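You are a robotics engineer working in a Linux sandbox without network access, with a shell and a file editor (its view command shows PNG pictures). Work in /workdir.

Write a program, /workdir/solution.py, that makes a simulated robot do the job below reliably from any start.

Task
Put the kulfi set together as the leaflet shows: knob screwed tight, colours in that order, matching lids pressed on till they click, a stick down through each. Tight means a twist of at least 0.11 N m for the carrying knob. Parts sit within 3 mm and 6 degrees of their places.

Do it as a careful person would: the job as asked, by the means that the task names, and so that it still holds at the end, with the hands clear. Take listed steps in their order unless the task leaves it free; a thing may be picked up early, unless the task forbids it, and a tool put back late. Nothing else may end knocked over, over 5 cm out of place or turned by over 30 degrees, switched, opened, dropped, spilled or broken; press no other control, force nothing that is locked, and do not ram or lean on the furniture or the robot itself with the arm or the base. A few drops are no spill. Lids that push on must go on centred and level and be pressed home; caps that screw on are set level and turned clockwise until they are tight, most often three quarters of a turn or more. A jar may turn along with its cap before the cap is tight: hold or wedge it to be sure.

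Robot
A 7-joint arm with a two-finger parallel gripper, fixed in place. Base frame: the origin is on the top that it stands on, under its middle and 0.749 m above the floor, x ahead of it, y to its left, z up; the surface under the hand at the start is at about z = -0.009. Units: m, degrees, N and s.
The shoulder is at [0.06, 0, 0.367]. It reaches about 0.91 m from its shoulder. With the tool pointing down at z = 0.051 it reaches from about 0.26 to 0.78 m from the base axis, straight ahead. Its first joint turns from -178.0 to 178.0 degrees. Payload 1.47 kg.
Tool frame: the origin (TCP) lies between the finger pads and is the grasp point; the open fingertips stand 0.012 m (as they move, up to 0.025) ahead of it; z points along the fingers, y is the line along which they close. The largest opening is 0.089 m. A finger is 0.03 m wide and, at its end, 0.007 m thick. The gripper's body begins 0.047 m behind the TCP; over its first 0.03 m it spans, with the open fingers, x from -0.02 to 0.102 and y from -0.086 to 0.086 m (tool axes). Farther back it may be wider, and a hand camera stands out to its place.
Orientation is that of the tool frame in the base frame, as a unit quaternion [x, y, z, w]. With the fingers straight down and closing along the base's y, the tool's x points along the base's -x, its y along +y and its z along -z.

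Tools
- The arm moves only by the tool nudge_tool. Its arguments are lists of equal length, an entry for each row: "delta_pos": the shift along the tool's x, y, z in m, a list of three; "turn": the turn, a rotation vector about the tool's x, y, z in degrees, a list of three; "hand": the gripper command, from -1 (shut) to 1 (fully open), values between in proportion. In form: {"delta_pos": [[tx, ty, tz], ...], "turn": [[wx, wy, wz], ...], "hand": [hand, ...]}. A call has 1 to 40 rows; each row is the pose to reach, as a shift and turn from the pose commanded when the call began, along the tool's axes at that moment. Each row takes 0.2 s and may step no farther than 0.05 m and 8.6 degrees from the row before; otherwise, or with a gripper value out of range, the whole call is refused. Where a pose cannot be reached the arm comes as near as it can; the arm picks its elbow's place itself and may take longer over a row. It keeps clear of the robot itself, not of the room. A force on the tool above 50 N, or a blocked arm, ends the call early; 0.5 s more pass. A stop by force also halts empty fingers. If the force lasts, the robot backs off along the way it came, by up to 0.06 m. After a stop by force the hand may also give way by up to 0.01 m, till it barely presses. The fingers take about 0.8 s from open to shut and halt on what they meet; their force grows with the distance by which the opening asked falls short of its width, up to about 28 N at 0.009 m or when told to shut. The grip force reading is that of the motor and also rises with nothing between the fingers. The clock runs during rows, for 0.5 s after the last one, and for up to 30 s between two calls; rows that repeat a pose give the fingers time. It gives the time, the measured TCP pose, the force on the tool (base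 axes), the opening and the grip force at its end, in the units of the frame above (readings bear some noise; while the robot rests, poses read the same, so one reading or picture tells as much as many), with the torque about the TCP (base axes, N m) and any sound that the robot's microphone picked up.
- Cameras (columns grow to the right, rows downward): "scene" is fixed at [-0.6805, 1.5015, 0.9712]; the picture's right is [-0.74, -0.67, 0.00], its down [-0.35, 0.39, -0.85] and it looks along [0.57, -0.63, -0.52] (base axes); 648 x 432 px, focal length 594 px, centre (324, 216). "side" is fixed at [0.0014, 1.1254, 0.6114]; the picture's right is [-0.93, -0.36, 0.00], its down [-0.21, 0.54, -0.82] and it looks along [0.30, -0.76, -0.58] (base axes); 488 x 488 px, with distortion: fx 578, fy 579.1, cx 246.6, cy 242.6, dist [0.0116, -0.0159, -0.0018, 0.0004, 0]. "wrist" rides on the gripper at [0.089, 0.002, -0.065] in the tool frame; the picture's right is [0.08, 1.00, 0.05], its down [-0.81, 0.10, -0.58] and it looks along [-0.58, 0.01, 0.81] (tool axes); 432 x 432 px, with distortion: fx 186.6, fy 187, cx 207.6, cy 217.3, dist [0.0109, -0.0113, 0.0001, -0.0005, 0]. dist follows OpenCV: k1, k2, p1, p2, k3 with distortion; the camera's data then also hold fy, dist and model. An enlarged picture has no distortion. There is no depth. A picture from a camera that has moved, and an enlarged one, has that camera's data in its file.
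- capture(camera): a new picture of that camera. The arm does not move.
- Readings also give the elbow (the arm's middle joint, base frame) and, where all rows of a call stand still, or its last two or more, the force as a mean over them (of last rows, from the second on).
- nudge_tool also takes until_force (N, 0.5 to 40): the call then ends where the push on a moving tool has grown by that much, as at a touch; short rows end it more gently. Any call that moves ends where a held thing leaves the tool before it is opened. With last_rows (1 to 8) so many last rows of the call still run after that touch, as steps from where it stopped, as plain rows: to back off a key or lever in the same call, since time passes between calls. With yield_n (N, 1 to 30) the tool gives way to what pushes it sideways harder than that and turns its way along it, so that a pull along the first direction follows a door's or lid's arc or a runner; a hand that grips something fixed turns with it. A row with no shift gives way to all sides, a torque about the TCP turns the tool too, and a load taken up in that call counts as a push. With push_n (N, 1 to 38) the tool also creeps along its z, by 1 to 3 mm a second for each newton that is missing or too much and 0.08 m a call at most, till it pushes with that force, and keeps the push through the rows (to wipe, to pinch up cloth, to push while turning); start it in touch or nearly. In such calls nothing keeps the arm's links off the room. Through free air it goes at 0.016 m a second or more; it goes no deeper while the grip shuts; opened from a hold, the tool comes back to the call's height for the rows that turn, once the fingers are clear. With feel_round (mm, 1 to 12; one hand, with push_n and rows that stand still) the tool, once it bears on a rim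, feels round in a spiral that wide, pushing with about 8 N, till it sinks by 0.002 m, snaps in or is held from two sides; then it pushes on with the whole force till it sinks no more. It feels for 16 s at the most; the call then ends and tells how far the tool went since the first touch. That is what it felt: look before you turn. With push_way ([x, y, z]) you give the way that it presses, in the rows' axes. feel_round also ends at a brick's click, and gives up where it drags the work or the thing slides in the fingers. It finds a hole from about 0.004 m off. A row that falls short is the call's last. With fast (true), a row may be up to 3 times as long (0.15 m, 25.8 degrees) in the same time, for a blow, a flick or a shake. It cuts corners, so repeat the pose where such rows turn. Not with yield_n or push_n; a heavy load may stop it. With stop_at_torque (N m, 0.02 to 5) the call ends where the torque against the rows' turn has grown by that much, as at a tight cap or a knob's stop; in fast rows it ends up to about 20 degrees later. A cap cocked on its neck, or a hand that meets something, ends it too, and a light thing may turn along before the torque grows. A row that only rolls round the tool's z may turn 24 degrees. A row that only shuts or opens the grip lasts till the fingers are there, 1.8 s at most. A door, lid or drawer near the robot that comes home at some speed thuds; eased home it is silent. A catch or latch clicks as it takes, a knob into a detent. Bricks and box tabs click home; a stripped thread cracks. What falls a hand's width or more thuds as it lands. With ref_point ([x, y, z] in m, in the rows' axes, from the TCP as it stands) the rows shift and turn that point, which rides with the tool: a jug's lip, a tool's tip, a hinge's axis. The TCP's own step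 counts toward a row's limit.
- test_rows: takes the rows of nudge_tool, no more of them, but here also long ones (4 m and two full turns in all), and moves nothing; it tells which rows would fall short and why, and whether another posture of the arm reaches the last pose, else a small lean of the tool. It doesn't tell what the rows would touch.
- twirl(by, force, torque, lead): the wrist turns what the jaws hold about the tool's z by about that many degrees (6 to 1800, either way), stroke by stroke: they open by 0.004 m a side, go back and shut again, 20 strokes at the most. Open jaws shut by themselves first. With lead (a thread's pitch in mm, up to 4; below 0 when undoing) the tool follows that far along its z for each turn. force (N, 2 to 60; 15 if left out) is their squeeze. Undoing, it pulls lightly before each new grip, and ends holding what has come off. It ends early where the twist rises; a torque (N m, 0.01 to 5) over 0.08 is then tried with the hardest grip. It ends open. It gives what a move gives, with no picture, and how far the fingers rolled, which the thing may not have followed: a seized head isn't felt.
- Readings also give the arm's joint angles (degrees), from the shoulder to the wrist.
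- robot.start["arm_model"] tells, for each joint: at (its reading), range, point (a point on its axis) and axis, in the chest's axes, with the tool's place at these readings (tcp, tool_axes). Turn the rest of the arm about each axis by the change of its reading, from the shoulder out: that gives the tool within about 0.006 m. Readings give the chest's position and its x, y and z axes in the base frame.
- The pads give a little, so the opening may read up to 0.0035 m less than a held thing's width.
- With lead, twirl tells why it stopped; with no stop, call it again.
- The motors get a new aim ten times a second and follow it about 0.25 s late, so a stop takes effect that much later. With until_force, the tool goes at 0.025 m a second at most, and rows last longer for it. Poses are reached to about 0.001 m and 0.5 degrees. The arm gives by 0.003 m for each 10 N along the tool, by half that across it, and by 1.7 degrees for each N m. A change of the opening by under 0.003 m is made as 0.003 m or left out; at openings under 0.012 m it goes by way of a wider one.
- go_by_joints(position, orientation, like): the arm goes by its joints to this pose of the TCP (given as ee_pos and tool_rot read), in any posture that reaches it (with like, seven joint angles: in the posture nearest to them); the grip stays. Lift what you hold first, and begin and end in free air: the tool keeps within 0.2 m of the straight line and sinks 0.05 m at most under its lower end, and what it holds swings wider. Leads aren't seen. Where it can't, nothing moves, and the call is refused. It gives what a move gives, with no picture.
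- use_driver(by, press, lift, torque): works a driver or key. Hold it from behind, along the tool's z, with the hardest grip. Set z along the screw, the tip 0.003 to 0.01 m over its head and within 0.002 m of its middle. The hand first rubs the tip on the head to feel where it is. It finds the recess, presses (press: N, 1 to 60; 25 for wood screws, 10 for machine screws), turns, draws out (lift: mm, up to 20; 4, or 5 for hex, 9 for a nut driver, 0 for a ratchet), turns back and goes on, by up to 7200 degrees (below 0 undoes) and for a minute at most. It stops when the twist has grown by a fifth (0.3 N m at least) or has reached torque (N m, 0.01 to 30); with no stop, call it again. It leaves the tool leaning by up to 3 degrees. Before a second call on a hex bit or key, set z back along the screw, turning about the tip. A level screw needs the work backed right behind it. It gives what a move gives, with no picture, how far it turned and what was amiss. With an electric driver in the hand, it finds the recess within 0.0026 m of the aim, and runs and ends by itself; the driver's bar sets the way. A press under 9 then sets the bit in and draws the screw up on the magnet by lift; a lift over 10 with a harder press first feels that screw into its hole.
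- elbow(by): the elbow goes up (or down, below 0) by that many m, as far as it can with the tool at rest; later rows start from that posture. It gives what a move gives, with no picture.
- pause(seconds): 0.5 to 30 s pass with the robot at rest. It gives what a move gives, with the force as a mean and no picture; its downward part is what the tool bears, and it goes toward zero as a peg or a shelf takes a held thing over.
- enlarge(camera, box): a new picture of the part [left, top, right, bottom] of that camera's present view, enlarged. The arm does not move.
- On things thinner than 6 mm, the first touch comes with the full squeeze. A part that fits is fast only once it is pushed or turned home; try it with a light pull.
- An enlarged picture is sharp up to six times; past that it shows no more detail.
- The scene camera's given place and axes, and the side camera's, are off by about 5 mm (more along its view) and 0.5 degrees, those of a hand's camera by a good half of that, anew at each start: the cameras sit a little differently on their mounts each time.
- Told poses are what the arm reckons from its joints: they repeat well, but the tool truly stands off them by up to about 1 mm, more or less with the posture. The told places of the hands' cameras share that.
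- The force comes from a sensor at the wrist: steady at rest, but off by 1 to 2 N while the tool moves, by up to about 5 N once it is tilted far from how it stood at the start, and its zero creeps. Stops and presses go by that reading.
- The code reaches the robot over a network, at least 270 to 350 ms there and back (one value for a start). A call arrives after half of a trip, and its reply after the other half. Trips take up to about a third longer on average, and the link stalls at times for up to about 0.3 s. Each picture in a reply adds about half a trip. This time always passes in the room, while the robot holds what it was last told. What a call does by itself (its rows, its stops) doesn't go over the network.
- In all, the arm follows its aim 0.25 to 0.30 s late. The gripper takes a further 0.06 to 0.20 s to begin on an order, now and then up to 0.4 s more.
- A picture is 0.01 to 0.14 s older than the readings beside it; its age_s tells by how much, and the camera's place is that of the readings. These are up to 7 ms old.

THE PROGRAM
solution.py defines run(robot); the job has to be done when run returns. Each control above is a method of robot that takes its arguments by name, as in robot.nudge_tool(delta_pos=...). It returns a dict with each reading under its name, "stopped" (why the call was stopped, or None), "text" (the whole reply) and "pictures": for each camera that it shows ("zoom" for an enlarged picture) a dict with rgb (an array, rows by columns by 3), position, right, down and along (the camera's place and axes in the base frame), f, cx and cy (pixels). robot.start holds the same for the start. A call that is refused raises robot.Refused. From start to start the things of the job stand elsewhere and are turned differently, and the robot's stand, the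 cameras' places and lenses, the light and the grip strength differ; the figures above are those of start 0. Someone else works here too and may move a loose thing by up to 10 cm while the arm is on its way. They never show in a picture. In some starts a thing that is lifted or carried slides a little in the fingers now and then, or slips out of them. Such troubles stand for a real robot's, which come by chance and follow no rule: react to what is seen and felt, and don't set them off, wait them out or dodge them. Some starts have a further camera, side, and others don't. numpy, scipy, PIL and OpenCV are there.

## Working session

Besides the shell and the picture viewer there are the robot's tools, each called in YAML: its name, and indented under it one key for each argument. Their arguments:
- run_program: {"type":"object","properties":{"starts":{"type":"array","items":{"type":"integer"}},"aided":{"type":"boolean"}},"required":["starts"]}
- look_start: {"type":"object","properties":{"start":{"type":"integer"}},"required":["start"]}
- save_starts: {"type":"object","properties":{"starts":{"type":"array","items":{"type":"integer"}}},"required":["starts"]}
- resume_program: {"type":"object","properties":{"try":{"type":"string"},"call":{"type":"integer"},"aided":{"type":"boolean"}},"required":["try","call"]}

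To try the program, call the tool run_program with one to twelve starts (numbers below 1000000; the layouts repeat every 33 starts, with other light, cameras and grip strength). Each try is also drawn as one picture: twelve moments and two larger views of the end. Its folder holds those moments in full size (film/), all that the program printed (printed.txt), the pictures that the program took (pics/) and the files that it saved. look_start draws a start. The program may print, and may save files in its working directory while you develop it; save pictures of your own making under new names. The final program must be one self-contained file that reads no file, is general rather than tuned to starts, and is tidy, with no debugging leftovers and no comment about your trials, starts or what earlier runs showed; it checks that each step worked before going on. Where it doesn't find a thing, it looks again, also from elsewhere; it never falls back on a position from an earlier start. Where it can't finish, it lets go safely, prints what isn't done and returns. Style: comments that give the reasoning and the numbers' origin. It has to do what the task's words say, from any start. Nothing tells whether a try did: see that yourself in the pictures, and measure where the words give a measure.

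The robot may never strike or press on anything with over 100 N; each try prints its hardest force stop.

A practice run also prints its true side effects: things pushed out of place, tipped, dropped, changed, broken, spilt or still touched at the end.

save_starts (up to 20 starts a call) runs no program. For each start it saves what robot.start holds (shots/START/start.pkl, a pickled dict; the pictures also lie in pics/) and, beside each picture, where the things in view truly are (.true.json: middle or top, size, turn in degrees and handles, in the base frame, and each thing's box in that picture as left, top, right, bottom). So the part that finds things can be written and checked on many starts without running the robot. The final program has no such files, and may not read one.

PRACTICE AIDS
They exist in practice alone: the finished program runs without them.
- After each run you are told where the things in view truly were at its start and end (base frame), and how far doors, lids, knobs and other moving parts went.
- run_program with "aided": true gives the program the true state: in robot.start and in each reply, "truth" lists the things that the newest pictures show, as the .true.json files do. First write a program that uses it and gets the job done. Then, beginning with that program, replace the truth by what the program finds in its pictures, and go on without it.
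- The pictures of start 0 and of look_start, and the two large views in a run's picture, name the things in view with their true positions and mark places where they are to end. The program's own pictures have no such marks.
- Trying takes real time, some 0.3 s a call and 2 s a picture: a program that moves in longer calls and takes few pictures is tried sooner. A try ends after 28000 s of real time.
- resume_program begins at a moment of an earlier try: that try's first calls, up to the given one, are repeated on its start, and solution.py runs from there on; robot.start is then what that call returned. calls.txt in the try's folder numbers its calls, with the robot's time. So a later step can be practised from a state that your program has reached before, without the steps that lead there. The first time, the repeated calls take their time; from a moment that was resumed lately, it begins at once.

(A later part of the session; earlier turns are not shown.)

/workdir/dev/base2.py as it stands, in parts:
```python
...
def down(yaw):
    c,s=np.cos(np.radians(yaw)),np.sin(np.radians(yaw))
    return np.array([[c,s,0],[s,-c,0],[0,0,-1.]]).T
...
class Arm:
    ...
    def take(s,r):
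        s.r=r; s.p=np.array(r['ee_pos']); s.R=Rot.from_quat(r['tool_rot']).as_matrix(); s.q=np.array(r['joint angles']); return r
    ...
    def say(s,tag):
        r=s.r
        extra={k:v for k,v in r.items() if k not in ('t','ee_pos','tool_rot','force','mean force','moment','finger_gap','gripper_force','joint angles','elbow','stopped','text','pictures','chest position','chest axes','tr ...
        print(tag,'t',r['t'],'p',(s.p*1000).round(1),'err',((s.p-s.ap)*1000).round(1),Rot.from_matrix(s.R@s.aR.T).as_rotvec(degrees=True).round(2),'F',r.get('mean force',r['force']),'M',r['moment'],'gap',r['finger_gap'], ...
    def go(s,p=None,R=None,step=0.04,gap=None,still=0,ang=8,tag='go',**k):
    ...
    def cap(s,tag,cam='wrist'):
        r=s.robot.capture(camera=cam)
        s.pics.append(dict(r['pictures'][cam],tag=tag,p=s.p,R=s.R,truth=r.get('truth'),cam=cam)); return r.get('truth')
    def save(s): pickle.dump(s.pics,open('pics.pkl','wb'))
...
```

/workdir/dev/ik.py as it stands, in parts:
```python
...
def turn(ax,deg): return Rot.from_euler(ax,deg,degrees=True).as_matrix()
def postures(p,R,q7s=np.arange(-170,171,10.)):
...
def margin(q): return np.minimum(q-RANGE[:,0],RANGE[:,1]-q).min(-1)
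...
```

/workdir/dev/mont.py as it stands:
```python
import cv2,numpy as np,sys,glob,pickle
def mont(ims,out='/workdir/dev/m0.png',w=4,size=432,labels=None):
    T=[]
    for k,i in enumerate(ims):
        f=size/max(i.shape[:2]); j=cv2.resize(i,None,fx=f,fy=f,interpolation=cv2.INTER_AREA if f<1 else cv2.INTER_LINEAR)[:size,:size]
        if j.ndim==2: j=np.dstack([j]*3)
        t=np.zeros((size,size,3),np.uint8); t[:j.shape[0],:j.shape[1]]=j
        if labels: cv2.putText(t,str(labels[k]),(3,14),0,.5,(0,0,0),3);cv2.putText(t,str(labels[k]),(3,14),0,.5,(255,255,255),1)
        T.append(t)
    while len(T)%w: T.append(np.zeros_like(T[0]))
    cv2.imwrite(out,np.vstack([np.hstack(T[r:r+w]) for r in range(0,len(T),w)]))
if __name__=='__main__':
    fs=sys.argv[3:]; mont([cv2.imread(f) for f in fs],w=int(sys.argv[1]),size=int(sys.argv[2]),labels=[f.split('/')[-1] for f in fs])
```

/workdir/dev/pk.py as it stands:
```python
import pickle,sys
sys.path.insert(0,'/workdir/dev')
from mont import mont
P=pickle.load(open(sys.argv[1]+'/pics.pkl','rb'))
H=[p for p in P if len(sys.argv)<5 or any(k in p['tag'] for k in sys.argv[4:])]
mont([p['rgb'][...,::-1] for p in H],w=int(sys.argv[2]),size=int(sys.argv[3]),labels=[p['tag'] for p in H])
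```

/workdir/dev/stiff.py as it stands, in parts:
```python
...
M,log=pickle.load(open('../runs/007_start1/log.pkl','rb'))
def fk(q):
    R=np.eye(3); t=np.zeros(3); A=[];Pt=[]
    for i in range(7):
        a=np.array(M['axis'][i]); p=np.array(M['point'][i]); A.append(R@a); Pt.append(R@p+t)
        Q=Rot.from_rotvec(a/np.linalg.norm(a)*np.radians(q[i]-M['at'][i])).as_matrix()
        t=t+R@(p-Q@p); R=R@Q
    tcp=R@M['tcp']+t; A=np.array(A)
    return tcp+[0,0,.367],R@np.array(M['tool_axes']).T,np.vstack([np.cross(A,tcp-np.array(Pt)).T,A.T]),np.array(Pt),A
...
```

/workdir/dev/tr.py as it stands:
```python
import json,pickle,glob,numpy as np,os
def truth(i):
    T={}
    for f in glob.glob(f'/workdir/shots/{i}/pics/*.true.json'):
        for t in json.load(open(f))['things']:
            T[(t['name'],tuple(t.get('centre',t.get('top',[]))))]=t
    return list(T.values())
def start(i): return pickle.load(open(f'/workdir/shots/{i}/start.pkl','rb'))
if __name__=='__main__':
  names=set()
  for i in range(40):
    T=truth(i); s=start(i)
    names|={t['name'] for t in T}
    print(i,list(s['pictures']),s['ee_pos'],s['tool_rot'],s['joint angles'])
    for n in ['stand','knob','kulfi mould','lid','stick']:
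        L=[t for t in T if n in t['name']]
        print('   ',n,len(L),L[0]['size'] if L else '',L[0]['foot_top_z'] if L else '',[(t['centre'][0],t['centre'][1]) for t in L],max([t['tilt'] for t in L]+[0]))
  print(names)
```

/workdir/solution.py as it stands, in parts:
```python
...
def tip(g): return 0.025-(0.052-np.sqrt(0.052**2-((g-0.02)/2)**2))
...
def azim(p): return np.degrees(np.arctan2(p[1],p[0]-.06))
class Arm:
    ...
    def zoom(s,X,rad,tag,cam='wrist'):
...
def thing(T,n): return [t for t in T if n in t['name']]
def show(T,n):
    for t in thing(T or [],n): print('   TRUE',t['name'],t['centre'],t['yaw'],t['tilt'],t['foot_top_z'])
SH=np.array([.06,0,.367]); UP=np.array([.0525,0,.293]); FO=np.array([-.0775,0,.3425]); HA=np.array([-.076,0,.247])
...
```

```bash
cd /workdir && cat dev/base2.py > solution.py; sed -n '4,25p' dev/ik.py | grep -v "__main__" >> solution.py; tail -3 solution.py; cat >> solution.py <<'EOF'
def run(robot):
    a=Arm(robot)
    try: work(a,robot)
    finally: a.save()
def test(a,poses):
    r=a.robot.test_rows(delta_pos=[(a.aR.T@(p-a.ap)).tolist() for p,R in poses],turn=[Rot.from_matrix(a.aR.T@R).as_rotvec(degrees=True).tolist() for p,R in poses],hand=[a.gap/.089*2-1]*len(poses))
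    return r['text'].replace('\n',' ')
def jl(a,p,R,like):
    try: a.take(a.robot.go_by_joints(position=list(map(float,p)),orientation=Rot.from_matrix(R).as_quat().tolist(),like=list(map(float,like))))
    except a.robot.Refused as e: print('refused',e); return False
    a.ap,a.aR=np.array(p,float),R; a.say('jump'); print('   like',np.round(like),'got',a.q); return True
def work(a,robot):
    Z=np.array([0,0,1.])
    a.go(a.ap+.05*Z,gap=.04)
    for name,P in [('lid',np.array([.177,-.022,.012])),('knob',np.array([.15,-.098,.02]))]:
        jl(a,[.3,P[1],.25],down(0),[0,-40,0,160,0,60,0])
        for yaw in (0,-30,180):
            for t in (0,10,20,30,40):
                R=down(yaw)@turn('y',-t if yaw!=180 else t); p=P-.024*R[:,2]
                print(name,yaw,t,test(a,[(p-.15*R[:,2],R),(p-.05*R[:,2],R),(p,R)])[:330])
    for r in (.15,.19):
        p=np.array([.06+r,0,.3]); R=down(90); Q=postures(p,R); Q=Q[np.abs(Q[:,4])>90]; q=Q[np.argmax(margin(Q)-.05*np.abs(Q[:,2]))]
        if not jl(a,p,R,q): continue
        print(test(a,[(p-.1*Z,R),(p-.18*Z,R),(p-.26*Z,R)]))
        for z in (.2,.12,.08,.2,.3):
            a.go([p[0],0,z],still=2); print('     ',a.q)
            if z==.12: a.cap('flip','scene')
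EOF
```

```text
                if margin(q)>0: out.append(q)
    return np.array(out).reshape(-1,7)
def margin(q): return np.minimum(q-RANGE[:,0],RANGE[:,1]-q).min(-1)
```

run_program:
  starts: [19]
  aided: true

```text
start 19: the program ran to its end; ended at 16 s after 35 calls; force stops 0; side effects: none; picture: runs/012_start19/film.png
truly, at the start (base frame, m): kulfi stand middle [0.285, 0.168, 0.059], turned -100.0 degrees; green kulfi mould middle [0.267, 0.429, 0.051], turned -90.0 degrees; bamboo stick middle [0.404, 0.382, 0.08], turned -38.0 degrees; yellow kulfi mould middle [0.183, 0.368, 0.051], turned -8.0 degrees; bamboo stick middle [0.373, 0.372, 0.08], turned -40.0 degrees; pink kulfi mould middle [0.271, 0.339, 0.051], turned 12.0 degrees; bamboo stick middle [0.39, 0.424, 0.08], turned -74.0 degrees; green kulfi mould middle [0.299, 0.519, 0.051], turned 21.0 degrees; bamboo stick middle [0.363, 0.415, 0.08], turned -59.0 degrees; yellow kulfi mould middle [0.188, 0.528, 0.051], turned -152.0 degrees; bamboo stick middle [0.382, 0.466, 0.08], turned -63.0 degrees; pink kulfi mould middle [0.046, 0.424, 0.047], turned -67.0 degrees; bamboo stick middle [0.348, 0.456, 0.08], turned -37.0 degrees; carrying knob middle [0.15, -0.098, 0.021], turned -121.0 degrees; green mould lid middle [0.264, -0.103, 0.015], turned -52.0 degrees; yellow mould lid middle [0.177, -0.022, 0.015], turned -10.0 degrees
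truly, at the end (base frame, m): kulfi stand middle [0.285, 0.168, 0.059], turned -100.0 degrees; green kulfi mould middle [0.267, 0.429, 0.051], turned -90.0 degrees; bamboo stick middle [0.404, 0.382, 0.08], turned -38.0 degrees; yellow kulfi mould middle [0.183, 0.368, 0.051], turned -8.0 degrees; bamboo stick middle [0.373, 0.372, 0.08], turned -40.0 degrees; pink kulfi mould middle [0.271, 0.339, 0.051], turned 12.0 degrees; bamboo stick middle [0.39, 0.424, 0.08], turned -74.0 degrees; green kulfi mould middle [0.299, 0.519, 0.051], turned 21.0 degrees; bamboo stick middle [0.363, 0.415, 0.08], turned -59.0 degrees; yellow kulfi mould middle [0.188, 0.528, 0.051], turned -152.0 degrees; bamboo stick middle [0.382, 0.466, 0.08], turned -63.0 degrees; pink kulfi mould middle [0.046, 0.424, 0.047], turned -67.0 degrees; bamboo stick middle [0.348, 0.456, 0.08], turned -37.0 degrees; carrying knob middle [0.15, -0.098, 0.021], turned -121.0 degrees; green mould lid middle [0.264, -0.103, 0.015], turned -52.0 degrees; yellow mould lid middle [0.177, -0.022, 0.015], turned -10.0 degrees
he arm would meet the robot's body; short by 0.007 m and 0.0 degrees; no clear posture reaches the last pose from here; it does with the tool turned by [0.0, 15.0, 0.0] degrees about the base axes)
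lid 180 30 would fall short: row 3 (row 3: the arm would meet the robot's body; short by 0.009 m and 0.0 degrees; no clear posture reaches the last pose from here; it does with the tool turned by [-9.0, 11.0, 5.0] degrees about the base axes)
lid 180 40 every row is in reach
jump t 10.2 p [300.1 -97.9 250.1] err [0.1 0.1 0.1] [ 0.23  0.   -0.11] F [-0.1, 0.3, 0.2] M [-0.04, -0.02, -0.01] gap 0.0403 0.1  
   like [  0 -40   0 160   0  60   0] got [ -8.5 -39.7 -14.1 163.2 -10.6  56.1 -13.5]
knob 0 0 would fall short: row 1, 2, 3 (row 1: joint 2, 4 at its end (1 is at the shoulder); short by 0.011 m and 0.0 degrees; no clear posture reaches the last pose from here; it does with the tool turned by [-11.0, 11.0, 0.0] degrees about the base axes)
knob 0 10 every row is in reach
knob 0 20 every row is in reach
knob 0 30 every row is in reach
knob 0 40 every row is in reach
knob -30 0 would fall short: row 1, 2, 3 (row 1: joint 2, 4 at its end (1 is at the shoulder); short by 0.011 m and 2.0 degrees; no clear posture reaches the last pose from here)
knob -30 10 would fall short: row 2, 3 (row 2: the arm would meet the robot's body; short by 0.033 m and 0.0 degrees; no clear posture reaches the last pose from here; it does with the tool turned by [-7.0, 29.0, 4.0] degrees about the base axes)
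knob -30 20 would fall short: row 3 (row 3: the arm would meet the robot's body; short by 0.048 m and 0.0 degrees; no clear posture reaches the last pose from here; it does with the tool turned by [-12.0, 7.0, 5.0] degrees about the base axes)
knob -30 30 every row is in reach
knob -30 40 every row is in reach
knob 180 0 would fall short: row 1, 2, 3 (row 1: the arm would meet the robot's body; short by 0.051 m and 57.0 degrees; no clear posture reaches the last pose from here; it does with the tool turned by [0.0, 30.0, 0.0] degrees about the base axes)
knob 180 10 would fall short: row 3 (row 3: the arm would meet the robot's body; short by 0.01 m and 0.0 degrees; no clear posture reaches the last pose from here; it does with the tool turned by [-10.0, 11.0, 2.0] degrees about the base axes)
knob 180 20 every row is in reach
knob 180 30 every row is in reach
knob 180 40 every row is in reach
refused it found no way there; nothing moved
refused it found no way there; nothing moved
```

```bash
cd /workdir && d=$(ls -d runs/* | tail -1); cut -c1-345 $d/printed.txt | head -42
```

```text
go t 1.1 p [135.8 345.6 372.2] err [-0.1 -0.3  0.2] [0.23 0.   0.  ] F [-0.1, -0.1, -0.3] M [0.01, -0.01, 0.0] gap 0.0403 0.0  
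jump t 4.1 p [299.9 -22.5 250.3] err [-0.1 -0.5  0.3] [ 0.34  0.11 -0.34] F [-0.2, 0.2, 0.2] M [-0.03, -0.03, 0.0] gap 0.0403 0.0  
   like [  0 -40   0 160   0  60   0] got [ -1.  -44.1  -4.8 166.1  -3.6  58.   -2.2]
lid 0 0 would fall short: row 1, 2, 3 (row 1: joint 2, 4 at its end (1 is at the shoulder); short by 0.025 m and 0.0 degrees; no clear posture reaches the last pose from here; it does with the tool turned by [0.0, 15.0, 0.0] degrees about the base axes)
lid 0 10 would fall short: row 3 (row 3: the arm would meet the robot's body; short by 0.016 m and 0.0 degrees; no clear posture reaches the last pose from here; it does with the tool turned by [15.0, 0.0, -3.0] degrees about the base axes)
lid 0 20 every row is in reach
lid 0 30 every row is in reach
lid 0 40 every row is in reach
lid -30 0 would fall short: row 1, 2, 3 (row 1: joint 2, 4 at its end (1 is at the shoulder); short by 0.025 m and 5.0 degrees; no clear posture reaches the last pose from here; it does with the tool turned by [-26.0, 15.0, 0.0] degrees about the base axes)
lid -30 10 would fall short: row 3 (row 3: the arm would meet the robot's body; short by 0.019 m and 0.0 degrees; no clear posture reaches the last pose from here; it does with the tool turned by [-13.0, 7.0, 3.0] degrees about the base axes)
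lid -30 20 every row is in reach
lid -30 30 every row is in reach
lid -30 40 every row is in reach
lid 180 0 would fall short: row 1, 2, 3 (row 1: the arm would meet the robot's body; short by 0.032 m and 41.0 degrees; no clear posture reaches the last pose from here)
lid 180 10 would fall short: row 1, 2, 3 (row 1: the arm would meet the robot's body; short by 0.011 m and 18.0 degrees; no clear posture reaches the last pose from here; it does with the tool turned by [0.0, 30.0, 0.0] degrees about the base axes)
lid 180 20 would fall short: row 2, 3 (row 2: the arm would meet the robot's body; short by 0.007 m and 0.0 degrees; no clear posture reaches the last pose from here; it does with the tool turned by [0.0, 15.0, 0.0] degrees about the base axes)
lid 180 30 would fall short: row 3 (row 3: the arm would meet the robot's body; short by 0.009 m and 0.0 degrees; no clear posture reaches the last pose from here; it does with the tool turned by [-9.0, 11.0, 5.0] degrees about the base axes)
lid 180 40 every row is in reach
jump t 10.2 p [300.1 -97.9 250.1] err [0.1 0.1 0.1] [ 0.23  0.   -0.11] F [-0.1, 0.3, 0.2] M [-0.04, -0.02, -0.01] gap 0.0403 0.1  
   like [  0 -40   0 160   0  60   0] got [ -8.5 -39.7 -14.1 163.2 -10.6  56.1 -13.5]
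knob 0 0 would fall short: row 1, 2, 3 (row 1: joint 2, 4 at its end (1 is at the shoulder); short by 0.011 m and 0.0 degrees; no clear posture reaches the last pose from here; it does with the tool turned by [-11.0, 11.0, 0.0] degrees about the base axes)
knob 0 10 every row is in reach
knob 0 20 every row is in reach
knob 0 30 every row is in reach
knob 0 40 every row is in reach
knob -30 0 would fall short: row 1, 2, 3 (row 1: joint 2, 4 at its end (1 is at the shoulder); short by 0.011 m and 2.0 degrees; no clear posture reaches the last pose from here)
knob -30 10 would fall short: row 2, 3 (row 2: the arm would meet the robot's body; short by 0.033 m and 0.0 degrees; no clear posture reaches the last pose from here; it does with the tool turned by [-7.0, 29.0, 4.0] degrees about the base axes)
knob -30 20 would fall short: row 3 (row 3: the arm would meet the robot's body; short by 0.048 m and 0.0 degrees; no clear posture reaches the last pose from here; it does with the tool turned by [-12.0, 7.0, 5.0] degrees about the base axes)
knob -30 30 every row is in reach
knob -30 40 every row is in reach
knob 180 0 would fall short: row 1, 2, 3 (row 1: the arm would meet the robot's body; short by 0.051 m and 57.0 degrees; no clear posture reaches the last pose from here; it does with the tool turned by [0.0, 30.0, 0.0] degrees about the base axes)
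knob 180 10 would fall short: row 3 (row 3: the arm would meet the robot's body; short by 0.01 m and 0.0 degrees; no clear posture reaches the last pose from here; it does with the tool turned by [-10.0, 11.0, 2.0] degrees about the base axes)
knob 180 20 every row is in reach
knob 180 30 every row is in reach
knob 180 40 every row is in reach
refused it found no way there; nothing moved
refused it found no way there; nothing moved
```

```bash
cd /workdir/dev && cat > t1.py <<'EOF'
from tr import *
from ik import *
from base2 import down
np.set_printoptions(precision=0,suppress=True,linewidth=200)
L=[]
for i in range(33):
    t=[t for t in truth(i) if 'stand' in t['name']][0]; s=t['size'][2]/.1238
    a=np.radians(t['yaw']+60*np.arange(6)); c=np.array(t['centre'][:2])+.0643*s*np.c_[np.cos(a),np.sin(a)]
    r=np.hypot(c[:,0]-.06,c[:,1]); L.append((round(r.min()*1000),i,np.sort(r*1000)[:3].round(),t['centre'][:2],round(c[:,0].min(),3)))
for l in sorted(L,key=lambda l:l[0]): print(l)
for r in (.15,.17,.19):
  for t in (0,10,15):
    for z in (.11,.15,.3):
        R=down(0)@turn('y',-t); Q=postures(np.array([.06+r,0,z-.02])-.02*R[:,2],R); Q=Q[(np.abs(Q[:,4])<100)&(Q[:,4]>=-1e-6)]
        print(r,t,z,len(Q),Q[np.argsort(Q[:,3])][[0,-1]].round().tolist() if len(Q) else '')
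EOF
python3 t1.py
```

```text
(147, 20, array([147., 184., 199.]), [0.248, 0.107], np.float64(0.184))
(160, 15, array([160., 191., 210.]), [0.281, 0.042], np.float64(0.215))
(174, 31, array([174., 199., 224.]), [0.296, -0.002], np.float64(0.234))
(176, 25, array([176., 214., 215.]), [0.29, 0.063], np.float64(0.23))
(185, 23, array([185., 219., 231.]), [0.299, 0.076], np.float64(0.238))
(189, 30, array([189., 201., 245.]), [0.271, 0.127], np.float64(0.209))
(193, 13, array([193., 206., 255.]), [0.308, 0.062], np.float64(0.245))
(196, 10, array([196., 214., 254.]), [0.256, 0.17], np.float64(0.193))
(199, 1, array([199., 234., 241.]), [0.294, 0.12], np.float64(0.238))
(202, 7, array([202., 238., 241.]), [0.179, 0.237], np.float64(0.116))
(203, 24, array([203., 215., 260.]), [0.27, -0.156], np.float64(0.208))
(206, 6, array([206., 229., 258.]), [0.268, 0.171], np.float64(0.203))
(207, 8, array([207., 232., 261.]), [0.255, 0.191], np.float64(0.194))
(208, 14, array([208., 250., 251.]), [0.331, 0.062], np.float64(0.263))
(212, 22, array([212., 244., 256.]), [0.285, 0.159], np.float64(0.23))
(218, 9, array([218., 251., 263.]), [0.309, 0.135], np.float64(0.249))
(220, 16, array([220., 255., 266.]), [0.281, 0.184], np.float64(0.22))
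(222, 19, array([222., 239., 273.]), [0.285, 0.168], np.float64(0.226))
(230, 28, array([230., 246., 279.]), [0.269, 0.196], np.float64(0.215))
(248, 26, array([248., 278., 288.]), [0.315, 0.173], np.float64(0.258))
(256, 2, array([256., 258., 314.]), [0.329, 0.154], np.float64(0.266))
(256, 27, array([256., 266., 318.]), [0.254, 0.252], np.float64(0.188))
(283, 32, array([283., 292., 335.]), [0.303, 0.234], np.float64(0.247))
(294, 21, array([294., 306., 352.]), [0.389, -0.135], np.float64(0.324))
(300, 17, array([300., 324., 342.]), [0.318, 0.249], np.float64(0.259))
(301, 29, array([301., 326., 353.]), [0.427, 0.025], np.float64(0.359))
(314, 4, array([314., 352., 355.]), [0.437, 0.068], np.float64(0.369))
(317, 11, array([317., 321., 377.]), [0.294, 0.292], np.float64(0.234))
(330, 5, array([330., 346., 378.]), [0.445, 0.049], np.float64(0.384))
(331, 18, array([331., 362., 369.]), [0.247, 0.345], np.float64(0.185))
(367, 0, array([367., 382., 420.]), [0.291, 0.36], np.float64(0.229))
(376, 12, array([376., 398., 422.]), [0.298, -0.367], np.float64(0.237))
(402, 3, array([402., 410., 457.]), [0.259, -0.414], np.float64(0.203))
0.15 0 0.11 0 
0.15 0 0.15 0 
0.15 0 0.3 16 [[86.0, 117.0, -147.0, 161.0, 41.0, 132.0, -80.0], [0.0, -76.0, -0.0, 169.0, -0.0, 87.0, 0.0]]
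0.15 10 0.11 10 [[-74.0, 79.0, 87.0, 166.0, 100.0, -79.0, -90.0], [-36.0, -35.0, 58.0, 180.0, 50.0, 43.0, -30.0]]
0.15 10 0.15 8 [[126.0, 92.0, -102.0, 175.0, 70.0, 100.0, -50.0], [-22.0, -46.0, 35.0, 181.0, 31.0, 55.0, -20.0]]
0.15 10 0.3 17 [[87.0, 111.0, -138.0, 155.0, 40.0, 130.0, -80.0], [0.0, -61.0, -0.0, 163.0, -0.0, 87.0, 0.0]]
0.15 15 0.11 11 [[120.0, 76.0, -91.0, 172.0, 75.0, 86.0, -50.0], [0.0, -19.0, -0.0, 179.0, -0.0, 36.0, 0.0]]
0.15 15 0.15 13 [[115.0, 114.0, -96.0, 169.0, 75.0, 123.0, -60.0], [0.0, -33.0, -0.0, 178.0, -0.0, 51.0, 0.0]]
0.15 15 0.3 18 [[77.0, 117.0, -136.0, 151.0, 39.0, 137.0, -90.0], [0.0, -54.0, -0.0, 161.0, -0.0, 88.0, 0.0]]
0.17 0 0.11 0 
0.17 0 0.15 0 
0.17 0 0.3 16 [[83.0, 117.0, -144.0, 158.0, 46.0, 133.0, -80.0], [0.0, -69.0, -0.0, 168.0, -0.0, 82.0, 0.0]]
0.17 10 0.11 11 [[121.0, 76.0, -91.0, 172.0, 79.0, 83.0, -50.0], [0.0, -20.0, -0.0, 180.0, -0.0, 30.0, 0.0]]
0.17 10 0.15 11 [[122.0, 83.0, -103.0, 172.0, 69.0, 92.0, -50.0], [0.0, -34.0, -0.0, 178.0, -0.0, 46.0, 0.0]]
0.17 10 0.3 17 [[84.0, 111.0, -136.0, 152.0, 44.0, 132.0, -80.0], [0.0, -55.0, -0.0, 161.0, -0.0, 84.0, 0.0]]
0.17 15 0.11 11 [[114.0, 70.0, -91.0, 168.0, 73.0, 80.0, -50.0], [0.0, -15.0, -0.0, 175.0, -0.0, 35.0, 0.0]]
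0.17 15 0.15 13 [[110.0, 110.0, -97.0, 165.0, 75.0, 119.0, -60.0], [0.0, -27.0, -0.0, 174.0, -0.0, 48.0, 0.0]]
0.17 15 0.3 18 [[74.0, 118.0, -136.0, 148.0, 42.0, 139.0, -90.0], [0.0, -48.0, -0.0, 158.0, -0.0, 85.0, 0.0]]
0.19 0 0.11 2 [[139.0, 37.0, -112.0, 180.0, 68.0, 37.0, -40.0], [-41.0, -37.0, 68.0, 180.0, 68.0, 37.0, -40.0]]
0.19 0 0.15 4 [[127.0, 107.0, -97.0, 177.0, 84.0, 107.0, -50.0], [-41.0, -65.0, 66.0, 179.0, 65.0, 65.0, -40.0]]
0.19 0 0.3 16 [[79.0, 117.0, -142.0, 156.0, 50.0, 135.0, -80.0], [0.0, -63.0, -0.0, 166.0, -0.0, 77.0, 0.0]]
0.19 10 0.11 11 [[115.0, 68.0, -92.0, 169.0, 76.0, 75.0, -50.0], [0.0, -15.0, -0.0, 176.0, -0.0, 29.0, 0.0]]
0.19 10 0.15 11 [[117.0, 77.0, -102.0, 168.0, 68.0, 86.0, -50.0], [0.0, -28.0, -0.0, 175.0, -0.0, 43.0, 0.0]]
0.19 10 0.3 17 [[80.0, 112.0, -135.0, 150.0, 47.0, 133.0, -80.0], [0.0, -49.0, -0.0, 159.0, -0.0, 80.0, 0.0]]
0.19 15 0.11 11 [[109.0, 66.0, -90.0, 164.0, 71.0, 77.0, -50.0], [0.0, -10.0, -0.0, 171.0, -0.0, 34.0, 0.0]]
0.19 15 0.15 13 [[106.0, 107.0, -97.0, 162.0, 75.0, 117.0, -60.0], [0.0, -22.0, -0.0, 170.0, -0.0, 47.0, 0.0]]
0.19 15 0.3 17 [[80.0, 109.0, -131.0, 146.0, 46.0, 133.0, -80.0], [0.0, -43.0, -0.0, 155.0, -0.0, 82.0, 0.0]]
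```

```bash
cd /workdir && python3 - <<'EOF'
s=open('solution.py').read()
s=s[:s.index('def work')]
s+='''
def fk(q):
    R3=turn('ZYZ',q[:3]); R4=R3@turn('y',q[3]); R6=R4@turn('ZY',q[4:6])
    return SH+R3@UP+R4@FO+R6@HA, R6@turn('z',q[6]+180)
'''
open('dev/base3.py','w').write(s)
s+='''
def work(a,robot):
    Z=np.array([0,0,1.])
    a.go(a.ap+.05*Z,gap=.04)
    q0=np.array([0,-35,0,135,0,80,0.]); jl(a,*fk(q0),q0)
    p=np.array([.184,.08,.32]); R=down(azim(p)); Q=postures(p,R); Q=Q[Q[:,4]>90]; q1=Q[np.argmax(margin(Q)-.1*np.abs(Q[:,2]))]
    for f in (.25,.5,.75,1):
        q=q0+(q1-q0)*f
        if not jl(a,*fk(q),q): a.go(*fk(q)); print('     ',a.q)
        a.cap('flip','scene')
    for y in (-60,-30,30,60,0):
        R=down(azim(p)+y)
        print(y,test(a,[(p,R),(p-.1*Z,R),(p-.18*Z,R),(p-.21*Z,R)]))
    for z in (.25,.2,.15,.11,.2,.3):
        a.go([p[0],p[1],z],still=2); print('     ',a.q)
        if z==.11: a.cap('flip','scene'); a.cap('flip','side')
'''
open('solution.py','w').write(s)
EOF
```

```text
(no output)
```

run_program:
  starts: [20]
  aided: true

```text
start 20: the program ran to its end; ended at 27 s after 23 calls; force stops 0; side effects: none; picture: runs/013_start20/film.png
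truly, at the start (base frame, m): kulfi stand middle [0.248, 0.107, 0.064], turned -84.0 degrees; pink kulfi mould middle [0.252, 0.265, 0.053], turned 133.0 degrees; bamboo stick middle [0.334, 0.34, 0.086], turned -61.0 degrees; green kulfi mould middle [0.133, 0.259, 0.053], turned -47.0 degrees; bamboo stick middle [0.296, 0.333, 0.086], turned -77.0 degrees; yellow kulfi mould middle [0.187, 0.35, 0.053], turned -52.0 degrees; bamboo stick middle [0.321, 0.39, 0.086], turned -77.0 degrees; pink kulfi mould middle [0.019, 0.363, 0.05], turned -49.0 degrees; bamboo stick middle [0.29, 0.379, 0.086], turned -89.0 degrees; green kulfi mould middle [0.181, 0.444, 0.053], turned -112.0 degrees; bamboo stick middle [0.314, 0.437, 0.086], turned -40.0 degrees; yellow kulfi mould middle [0.095, 0.414, 0.053], turned 128.0 degrees; bamboo stick middle [0.278, 0.428, 0.086], turned -78.0 degrees; carrying knob middle [0.28, -0.069, 0.02], turned -48.0 degrees; pink mould lid middle [0.38, -0.15, 0.013], turned 150.0 degrees; green mould lid middle [0.209, -0.116, 0.013], turned 1.0 degrees
truly, at the end (base frame, m): kulfi stand middle [0.248, 0.107, 0.064], turned -84.0 degrees; pink kulfi mould middle [0.252, 0.265, 0.053], turned 133.0 degrees; bamboo stick middle [0.334, 0.34, 0.086], turned -61.0 degrees; green kulfi mould middle [0.133, 0.259, 0.053], turned -47.0 degrees; bamboo stick middle [0.296, 0.333, 0.086], turned -77.0 degrees; yellow kulfi mould middle [0.187, 0.35, 0.053], turned -52.0 degrees; bamboo stick middle [0.321, 0.39, 0.086], turned -77.0 degrees; pink kulfi mould middle [0.019, 0.363, 0.05], turned -49.0 degrees; bamboo stick middle [0.29, 0.379, 0.086], turned -89.0 degrees; green kulfi mould middle [0.181, 0.444, 0.053], turned -112.0 degrees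; bamboo stick middle [0.314, 0.437, 0.086], turned -40.0 degrees; yellow kulfi mould middle [0.095, 0.414, 0.053], turned 128.0 degrees; bamboo stick middle [0.278, 0.428, 0.086], turned -78.0 degrees; carrying knob middle [0.28, -0.069, 0.02], turned -48.0 degrees; pink mould lid middle [0.38, -0.15, 0.013], turned 150.0 degrees; green mould lid middle [0.209, -0.116, 0.013], turned 1.0 degrees
err [-0.4  0.4 -0.4] [ 0.11 -0.11  0.11] F [0.4, 0.4, -0.2] M [-0.07, 0.07, 0.0] gap 0.0403 0.0  
jump t 5.0 p [361.4  -0.3 406.9] err [-0.3 -0.3 -0.1] [-0.11 -0.11 -0.11] F [-0.1, 0.2, -0.2] M [-0.01, -0.03, -0.01] gap 0.0403 0.0  
   like [  0. -35.   0. 135.   0.  80.   0.] got [  0.1 -35.2  -0.1 135.2  -0.1  79.9   0.2]
jump t 6.8 p [448.9 183.3 521. ] err [0.2 0.  0.2] [-0.3   0.18  0.11] F [0.3, 0.0, -0.1] M [0.02, -0.03, 0.1] gap 0.0403 0.1  
   like [ 25. -39.  -8. 139.  39.  41. -32.] got [ 25.5 -38.3  -8.9 138.8  37.6  41.5 -31.8]
jump t 9.1 p [479.3 186.4 569.6] err [ 0.3  0.5 -0.6] [ 0.02 -0.1   0.03] F [0.4, 0.1, -0.1] M [0.03, -0.08, 0.13] gap 0.0403 0.0  
   like [ 49. -42. -17. 143.  77.   3. -65.] got [ 50.2 -42.1 -17.  143.1  77.9   2.2 -65.8]
jump t 11.3 p [412.9 147.3 420.4] err [-0.1  0.6 -0. ] [ 0.08 -0.1  -0.18] F [0.3, 0.4, 0.1] M [-0.03, -0.01, 0.05] gap 0.0403 0.1  
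   like [ 74. -46. -25. 147. 116. -36. -98.] got [ 74.1 -45.7 -24.7 147.6 115.3 -35.8 -96.6]
jump t 13.6 p [184.1  79.9 320.1] err [ 0.1 -0.1  0.1] [ 0.06 -0.22  0.16] F [0.3, 0.6, -0.1] M [-0.07, 0.04, -0.01] gap 0.0403 0.1  
   like [  99.  -49.  -33.  151.  155.  -74. -130.] got [  98.6  -49.3  -32.9  151.5  154.5  -74.3 -129.9]
-60 every row is in reach
-30 every row is in reach
30 every row is in reach
60 every row is in reach
0 every row is in reach
go t 17.3 p [183.7  79.7 250.2] err [-0.3 -0.3  0.2] [-0.14  0.08  0.05] F [0.22, 0.43, -0.66] M [-0.05, 0.04, 0.0] gap 0.0403 0.0  
      [  98.7  -44.9  -39.4  160.2  149.2  -61.3 -128.4]
go t 18.9 p [184.   80.5 200. ] err [0.  0.5 0. ] [-0.14  0.08  0.05] F [0.21, 0.52, -0.5] M [-0.06, 0.01, -0.01] gap 0.0403 0.1  
      [ 100.5  -37.9  -45.7  164.7  144.8  -49.6 -126.7]
go t 20.6 p [184.3  79.3 150.3] err [ 0.3 -0.7  0.3] [-0.11 -0.03  0.05] F [0.39, 0.61, -0.62] M [-0.04, 0.02, 0.0] gap 0.0403 0.0  
      [ 105.6  -26.6  -54.5  167.6  140.7  -35.2 -125. ]
go t 22.1 p [183.7  79.9 109.6] err [-0.3 -0.1 -0.4] [-0.11 -0.03  0.05] F [0.05, 0.44, -1.32] M [-0.02, 0.02, 0.0] gap 0.0403 0.1  
      [ 121.8  -13.4  -72.1  167.9  141.   -20.7 -125.5]
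go t 24.9 p [184.3  79.5 199.8] err [ 0.3 -0.5 -0.2] [-0.11 -0.03  0.05] F [-0.15, -0.2, 0.39] M [0.02, 0.01, 0.0] gap 0.0403 0.0  
      [  98.9  -37.   -44.9  164.6  145.6  -49.  -128.4]
go t 26.7 p [183.9  79.8 299.9] err [-0.1 -0.2 -0.1] [-0.11 -0.03  0.05] F [-0.14, 0.07, 0.46] M [0.0, 0.01, 0.0] gap 0.0403 0.1  
      [  97.2  -47.7  -34.1  154.   153.8  -70.4 -130.8]
```

```bash
cd /workdir && d=$(ls -d runs/* | tail -1); cut -c1-300 $d/printed.txt | head -14; python3 dev/pk.py $d 3 560
```

```text
go t 1.1 p [457.3 275.6 338.9] err [-0.4  0.4 -0.4] [ 0.11 -0.11  0.11] F [0.4, 0.4, -0.2] M [-0.07, 0.07, 0.0] gap 0.0403 0.0  
jump t 5.0 p [361.4  -0.3 406.9] err [-0.3 -0.3 -0.1] [-0.11 -0.11 -0.11] F [-0.1, 0.2, -0.2] M [-0.01, -0.03, -0.01] gap 0.0403 0.0  
   like [  0. -35.   0. 135.   0.  80.   0.] got [  0.1 -35.2  -0.1 135.2  -0.1  79.9   0.2]
jump t 6.8 p [448.9 183.3 521. ] err [0.2 0.  0.2] [-0.3   0.18  0.11] F [0.3, 0.0, -0.1] M [0.02, -0.03, 0.1] gap 0.0403 0.1  
   like [ 25. -39.  -8. 139.  39.  41. -32.] got [ 25.5 -38.3  -8.9 138.8  37.6  41.5 -31.8]
jump t 9.1 p [479.3 186.4 569.6] err [ 0.3  0.5 -0.6] [ 0.02 -0.1   0.03] F [0.4, 0.1, -0.1] M [0.03, -0.08, 0.13] gap 0.0403 0.0  
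   like [ 49. -42. -17. 143.  77.   3. -65.] got [ 50.2 -42.1 -17.  143.1  77.9   2.2 -65.8]
jump t 11.3 p [412.9 147.3 420.4] err [-0.1  0.6 -0. ] [ 0.08 -0.1  -0.18] F [0.3, 0.4, 0.1] M [-0.03, -0.01, 0.05] gap 0.0403 0.1  
   like [ 74. -46. -25. 147. 116. -36. -98.] got [ 74.1 -45.7 -24.7 147.6 115.3 -35.8 -96.6]
jump t 13.6 p [184.1  79.9 320.1] err [ 0.1 -0.1  0.1] [ 0.06 -0.22  0.16] F [0.3, 0.6, -0.1] M [-0.07, 0.04, -0.01] gap 0.0403 0.1  
   like [  99.  -49.  -33.  151.  155.  -74. -130.] got [  98.6  -49.3  -32.9  151.5  154.5  -74.3 -129.9]
-60 every row is in reach
-30 every row is in reach
30 every row is in reach
```

View /workdir/dev/m0.png

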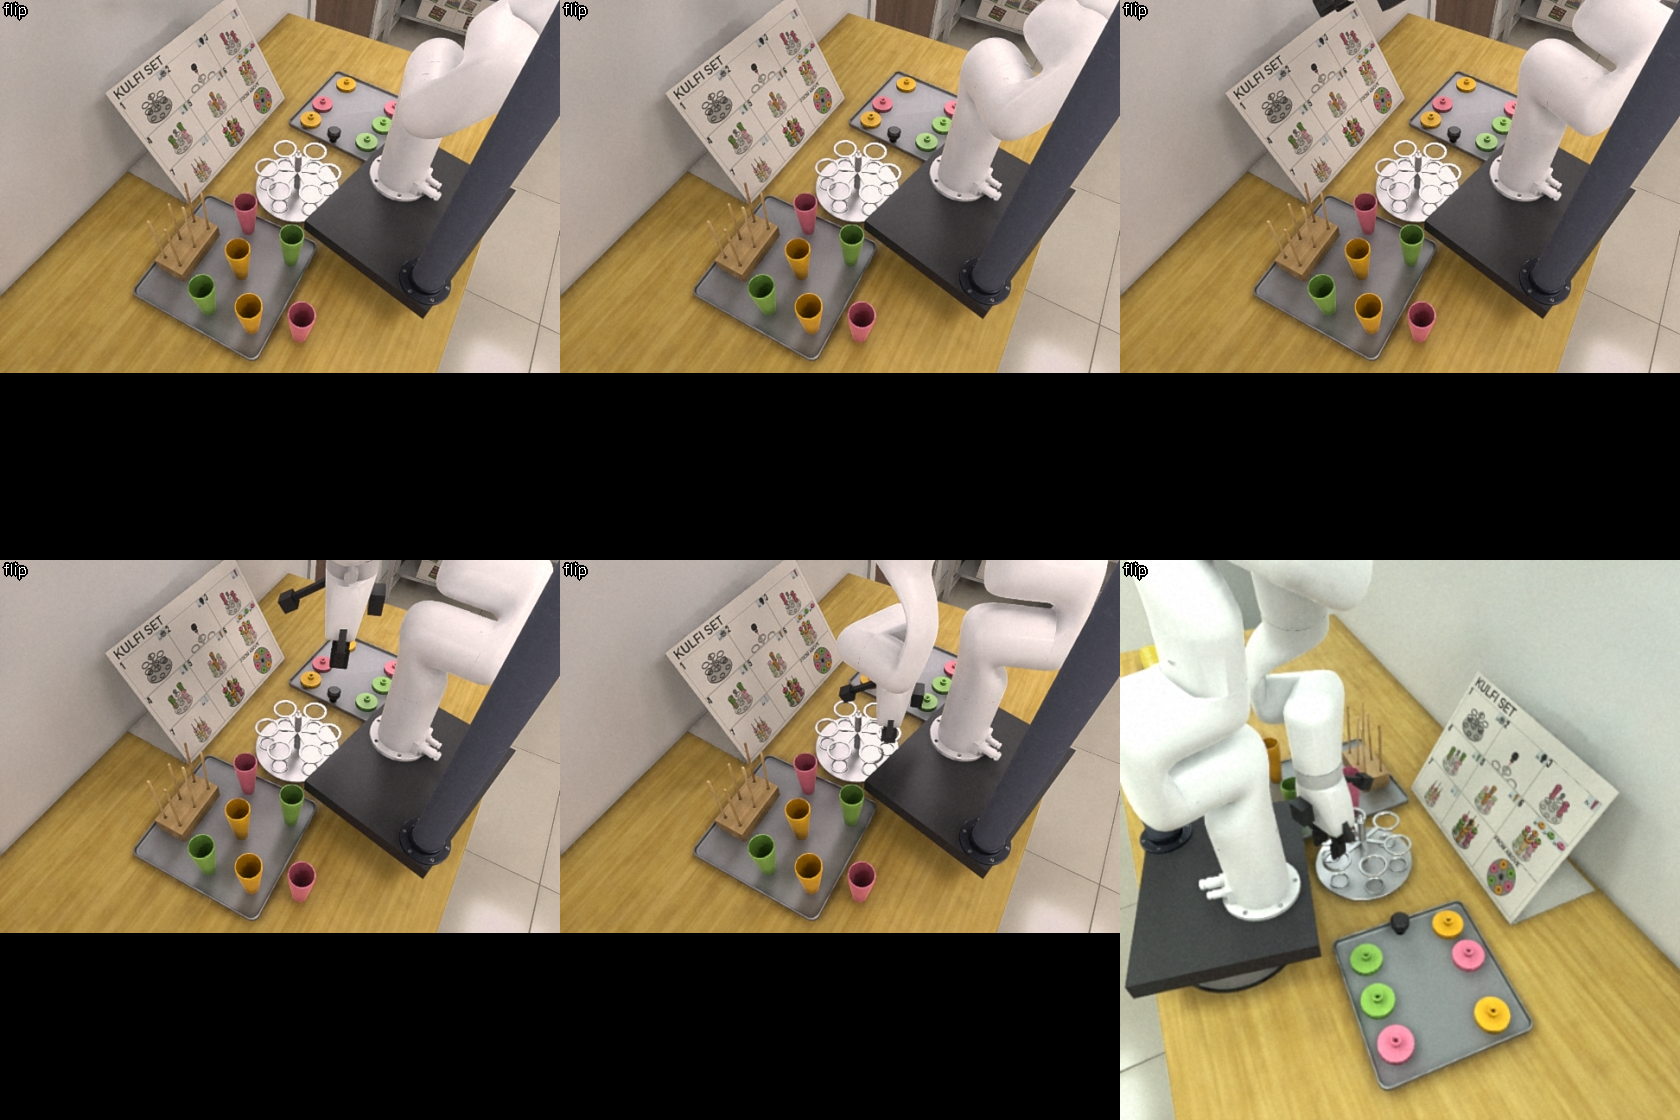

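```bash
cd /workdir && grep -n "263.2" runs/011_start8/calls.txt; cat >> dev/base3.py <<'EOF'
def travel(a,p,R,flip):
    Q=postures(np.array(p),R); Q=Q[(Q[:,4]>90) if flip else (np.abs(Q[:,4])<90)]; q1=Q[np.argmax(np.minimum(margin(Q),25)-.2*np.abs(Q[:,2]))]; q0=a.q.copy()
    n=int(np.ceil(np.abs(q1-q0)[:6].max()/50))
    for i in range(n):
        q=q0+(q1-q0)*(i+1)/n
        assert jl(a,*fk(q),q)
def near(T,n,p):
    t=min(thing(T or [],n),key=lambda t:np.linalg.norm(np.array(t['centre'][:2])-p[:2]),default=None); show([t] if t else [],n)
EOF
cat dev/base3.py > solution.py; cat >> solution.py <<'EOF'
def work(a,robot):
    a.gap=.03; Z=np.array([0,0,1.])
    S=np.array([.255,.1914,-.004]); sc=1.07
    ang=-88+180; C=S+.0643*sc*np.array([np.cos(np.radians(ang)),np.sin(np.radians(ang)),0])
    L=np.array([.201,-.066,.001]); R=down(0); travel(a,L+.28*Z,R,1); a.go(L+.07*Z,still=3); a.zoom(L+.012*Z,.045,'lid'); print(a.q)
    h=.011*sc+.001+tip(.015)
    a.go(L+h*Z,step=.01,until_force=3); a.go(gap=0,still=2); near(a.zoom(L+.012*Z,.045,'lid held'),'lid',L); print(a.q)
    assert a.r['finger_gap']>.01
    a.go(L+.28*Z); print(a.q); R=down(ang); travel(a,C+.28*Z,R,0)
    a.go(C+(.115+h+.05)*Z,still=3); a.zoom(C+.13*Z,.06,'lid over')
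    a.go(C+(.115+h+.008)*Z,still=3); near(a.zoom(C+.12*Z,.05,'lid over'),'lid',C); a.zoom(C+.12*Z,.04,'lid over','side')
    a.go(a.ap-.022*Z,step=.002,until_force=3); near(a.zoom(C+.12*Z,.04,'lid touch','side'),'lid',C)
    for i in range(14):
        r=a.go(a.ap-.001*Z,still=1)
        if r['force'][2]>38: break
    near(a.zoom(C+.12*Z,.04,'lid pressed','side'),'lid',C)
    a.go([a.ap[0],a.ap[1],a.p[2]+.0005],still=1)
    a.go(gap=.03); a.go(C+.18*Z,still=3); near(a.zoom(C+.12*Z,.05,'lid on'),'lid',C)
    a.go(C+.28*Z,gap=.02)
    K=np.array([.2325,.518,.005]); R=down(10); travel(a,K+.28*Z,R,0)
    h=.16-.025+tip(.005)
    a.go(K+.2*Z); a.go(K+h*Z,until_force=3); a.go(gap=0,still=2); a.zoom(K+.1*Z,.09,'stick held')
    a.go(K+.33*Z,step=.02); travel(a,C+.33*Z,down(ang),0); a.go(C+(.135+h+.005)*Z,still=3); near(a.zoom(C+.14*Z,.03,'stick over'),'stick',C); a.zoom(C+.22*Z,.08,'stick over'); a.zoom(C+.14*Z,.03,'stick over','side')
EOF
```

```text
111:111 263.2 s nudge_tool
```

resume_program:
  try: "011_start8"
  call: 111
  aided: true

```text
start 8: the program crashed; ended at 287 s after 15 calls; force stops 0; side effects: kulfi lid is still touched; picture: runs/014_start8/film.png
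truly, at the start (base frame, m): kulfi stand middle [0.255, 0.191, 0.063], turned -88.0 degrees; green kulfi mould middle [0.063, 0.551, 0.053], turned 15.0 degrees; bamboo stick middle [0.289, 0.431, 0.085], turned -79.0 degrees; pink kulfi mould middle [0.13, 0.525, 0.053], turned -9.0 degrees; bamboo stick middle [0.248, 0.427, 0.085], turned -110.0 degrees; yellow kulfi mould middle [0.147, 0.454, 0.053], turned 11.0 degrees; bamboo stick middle [0.28, 0.478, 0.085], turned -49.0 degrees; green kulfi mould middle [0.114, 0.366, 0.053], turned -65.0 degrees; bamboo stick middle [0.245, 0.468, 0.085], turned -96.0 degrees; pink kulfi mould middle [0.045, 0.487, 0.053], turned -164.0 degrees; bamboo stick middle [0.27, 0.525, 0.085], turned -77.0 degrees; yellow kulfi mould middle [0.178, 0.367, 0.053], turned 142.0 degrees; bamboo stick middle [0.234, 0.518, 0.085], turned -56.0 degrees; carrying knob middle [0.364, -0.015, 0.02], turned 99.0 degrees; green mould lid middle [0.177, 0.034, 0.013], turned 42.0 degrees; pink mould lid middle [0.201, -0.066, 0.013], turned -117.0 degrees
truly, at the end (base frame, m): kulfi stand middle [0.255, 0.191, 0.063], turned -88.0 degrees; green kulfi mould middle [0.063, 0.551, 0.053], turned 15.0 degrees; bamboo stick middle [0.289, 0.431, 0.085], turned -79.0 degrees; pink kulfi mould middle [0.13, 0.525, 0.053], turned -9.0 degrees; bamboo stick middle [0.248, 0.427, 0.085], turned -110.0 degrees; yellow kulfi mould middle [0.147, 0.454, 0.053], turned 11.0 degrees; bamboo stick middle [0.28, 0.478, 0.085], turned -49.0 degrees; green kulfi mould middle [0.114, 0.366, 0.053], turned -65.0 degrees; bamboo stick middle [0.245, 0.468, 0.085], turned -96.0 degrees; pink kulfi mould middle [0.252, 0.26, 0.057], turned 151.0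 degrees; bamboo stick middle [0.27, 0.525, 0.085], turned -77.0 degrees; yellow kulfi mould middle [0.178, 0.367, 0.053], turned 142.0 degrees; bamboo stick middle [0.234, 0.518, 0.085], turned -56.0 degrees; carrying knob middle [0.255, 0.191, 0.135], turned 126.0 degrees; green mould lid middle [0.177, 0.034, 0.013], turned 42.0 degrees; pink mould lid middle [0.487, -0.006, 0.374], turned -93.0 degrees
0.0301 0.0  
   like [ 64. -30. -23. 154.  31.  20. -61.] got [ 64.7 -29.8 -23.1 153.5  30.7  20.  -61.6]
jump t 268.5 p [489.2 144.2 408.2] err [-0.3 -0.3  0.2] [ 0.21 -0.12  0.1 ] F [-0.2, 0.1, 0.0] M [-0.01, 0.03, -0.04] gap 0.0301 0.0  
   like [ 58. -36. -29. 154.  70. -10. -91.] got [ 59.  -37.  -29.5 155.3  65.7 -10.1 -87.4]
jump t 270.4 p [416.2 -55.9 330.9] err [ 0.2 -0.5  0.2] [ 0.07 -0.1   0.17] F [-0.2, -0.3, -0.1] M [0.01, -0.03, 0.01] gap 0.0301 0.0  
   like [  52.  -43.  -34.  155.  109.  -39. -120.] got [  51.8  -42.7  -34.   155.   109.6  -38.8 -121. ]
jump t 272.3 p [200.7 -66.1 280.4] err [-0.3 -0.1 -0.6] [ 0.   -0.11  0.11] F [-0.4, -0.1, 0.1] M [0.01, -0.04, 0.0] gap 0.0301 0.0  
   like [  46.  -49.  -40.  156.  149.  -69. -150.] got [  47.3  -50.1  -40.3  156.1  148.   -69.5 -149. ]
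go t 275.2 p [200.6 -66.   71.6] err [-0.4  0.   0.6] [ 0.11 -0.    0.23] F [-0.02, -0.45, -0.57] M [0.08, 0.0, -0.01] gap 0.0301 0.2  
[ 114.    -9.5 -114.9  172.9  110.5   -9.1 -112. ]
go{'until_force': 3} t 278.7 p [201.7 -66.1  41.3] err [ 0.7 -0.1  2.6] [ 0.8  -0.23 -0.34] F [-0.3, -0.3, 0.0] M [0.04, -0.03, 0.0] gap 0.0301 0.1  
go t 280.7 p [201.5 -65.9  41.3] err [0.5 0.1 2.6] [ 0.8  -0.11 -0.23] F [-0.33, -0.22, 0.13] M [0.03, -0.04, 0.0] gap 0.0147 28.2  
   TRUE pink mould lid [0.201, -0.066, 0.013] -115.0 0 [0.001, 0.025]
[ 159.5  -18.2 -175.7  160.7  158.    -1.4 -174.2]
go t 284.3 p [200.3 -66.  281.2] err [-0.7  0.   0.2] [ 0.11 -0.    0.11] F [-0.4, 0.0, -0.1] M [0.01, -0.05, -0.01] gap 0.0147 28.0  
[  45.5  -48.9  -39.6  155.8  149.1  -68.7 -150.9]
jump t 286.4 p [464.1  -7.7 389.6] err [ 0.5 -0.1 -0.5] [-0.07 -0.14 -0.03] F [-0.2, -0.4, -0.5] M [0.02, -0.06, 0.02] gap 0.0147 27.7  
   like [  47.  -41.  -25.  154.  100.  -27. -114.] got [  46.1  -40.7  -24.7  154.    99.8  -26.7 -113.5]
refused it found no way there; nothing moved
Traceback (most recent call last):
  File "solution.py", line 81, in run
    try: work(a,robot)
         ~~~~^^^^^^^^^
  File "solution.py", line 110, in work
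    a.go(L+.28*Z); print(a.q); R=down(ang); travel(a,C+.28*Z,R,0)
                                            ~~~~~~^^^^^^^^^^^^^^^
  File "solution.py", line 99, in travel
    assert jl(a,*fk(q),q)
           ~~^^^^^^^^^^^^
AssertionError
```

```bash
cd /workdir && d=$(ls -d runs/* | tail -1); grep -v "^jump\|like" $d/printed.txt | cut -c1-230 | head -34; python3 dev/pk.py $d 4 432
```

```text
go t 275.2 p [200.6 -66.   71.6] err [-0.4  0.   0.6] [ 0.11 -0.    0.23] F [-0.02, -0.45, -0.57] M [0.08, 0.0, -0.01] gap 0.0301 0.2  
[ 114.    -9.5 -114.9  172.9  110.5   -9.1 -112. ]
go{'until_force': 3} t 278.7 p [201.7 -66.1  41.3] err [ 0.7 -0.1  2.6] [ 0.8  -0.23 -0.34] F [-0.3, -0.3, 0.0] M [0.04, -0.03, 0.0] gap 0.0301 0.1  
go t 280.7 p [201.5 -65.9  41.3] err [0.5 0.1 2.6] [ 0.8  -0.11 -0.23] F [-0.33, -0.22, 0.13] M [0.03, -0.04, 0.0] gap 0.0147 28.2  
   TRUE pink mould lid [0.201, -0.066, 0.013] -115.0 0 [0.001, 0.025]
[ 159.5  -18.2 -175.7  160.7  158.    -1.4 -174.2]
go t 284.3 p [200.3 -66.  281.2] err [-0.7  0.   0.2] [ 0.11 -0.    0.11] F [-0.4, 0.0, -0.1] M [0.01, -0.05, -0.01] gap 0.0147 28.0  
[  45.5  -48.9  -39.6  155.8  149.1  -68.7 -150.9]
refused it found no way there; nothing moved
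Traceback (most recent call last):
  File "solution.py", line 81, in run
    try: work(a,robot)
         ~~~~^^^^^^^^^
  File "solution.py", line 110, in work
    a.go(L+.28*Z); print(a.q); R=down(ang); travel(a,C+.28*Z,R,0)
                                            ~~~~~~^^^^^^^^^^^^^^^
  File "solution.py", line 99, in travel
    assert jl(a,*fk(q),q)
           ~~^^^^^^^^^^^^
AssertionError
```

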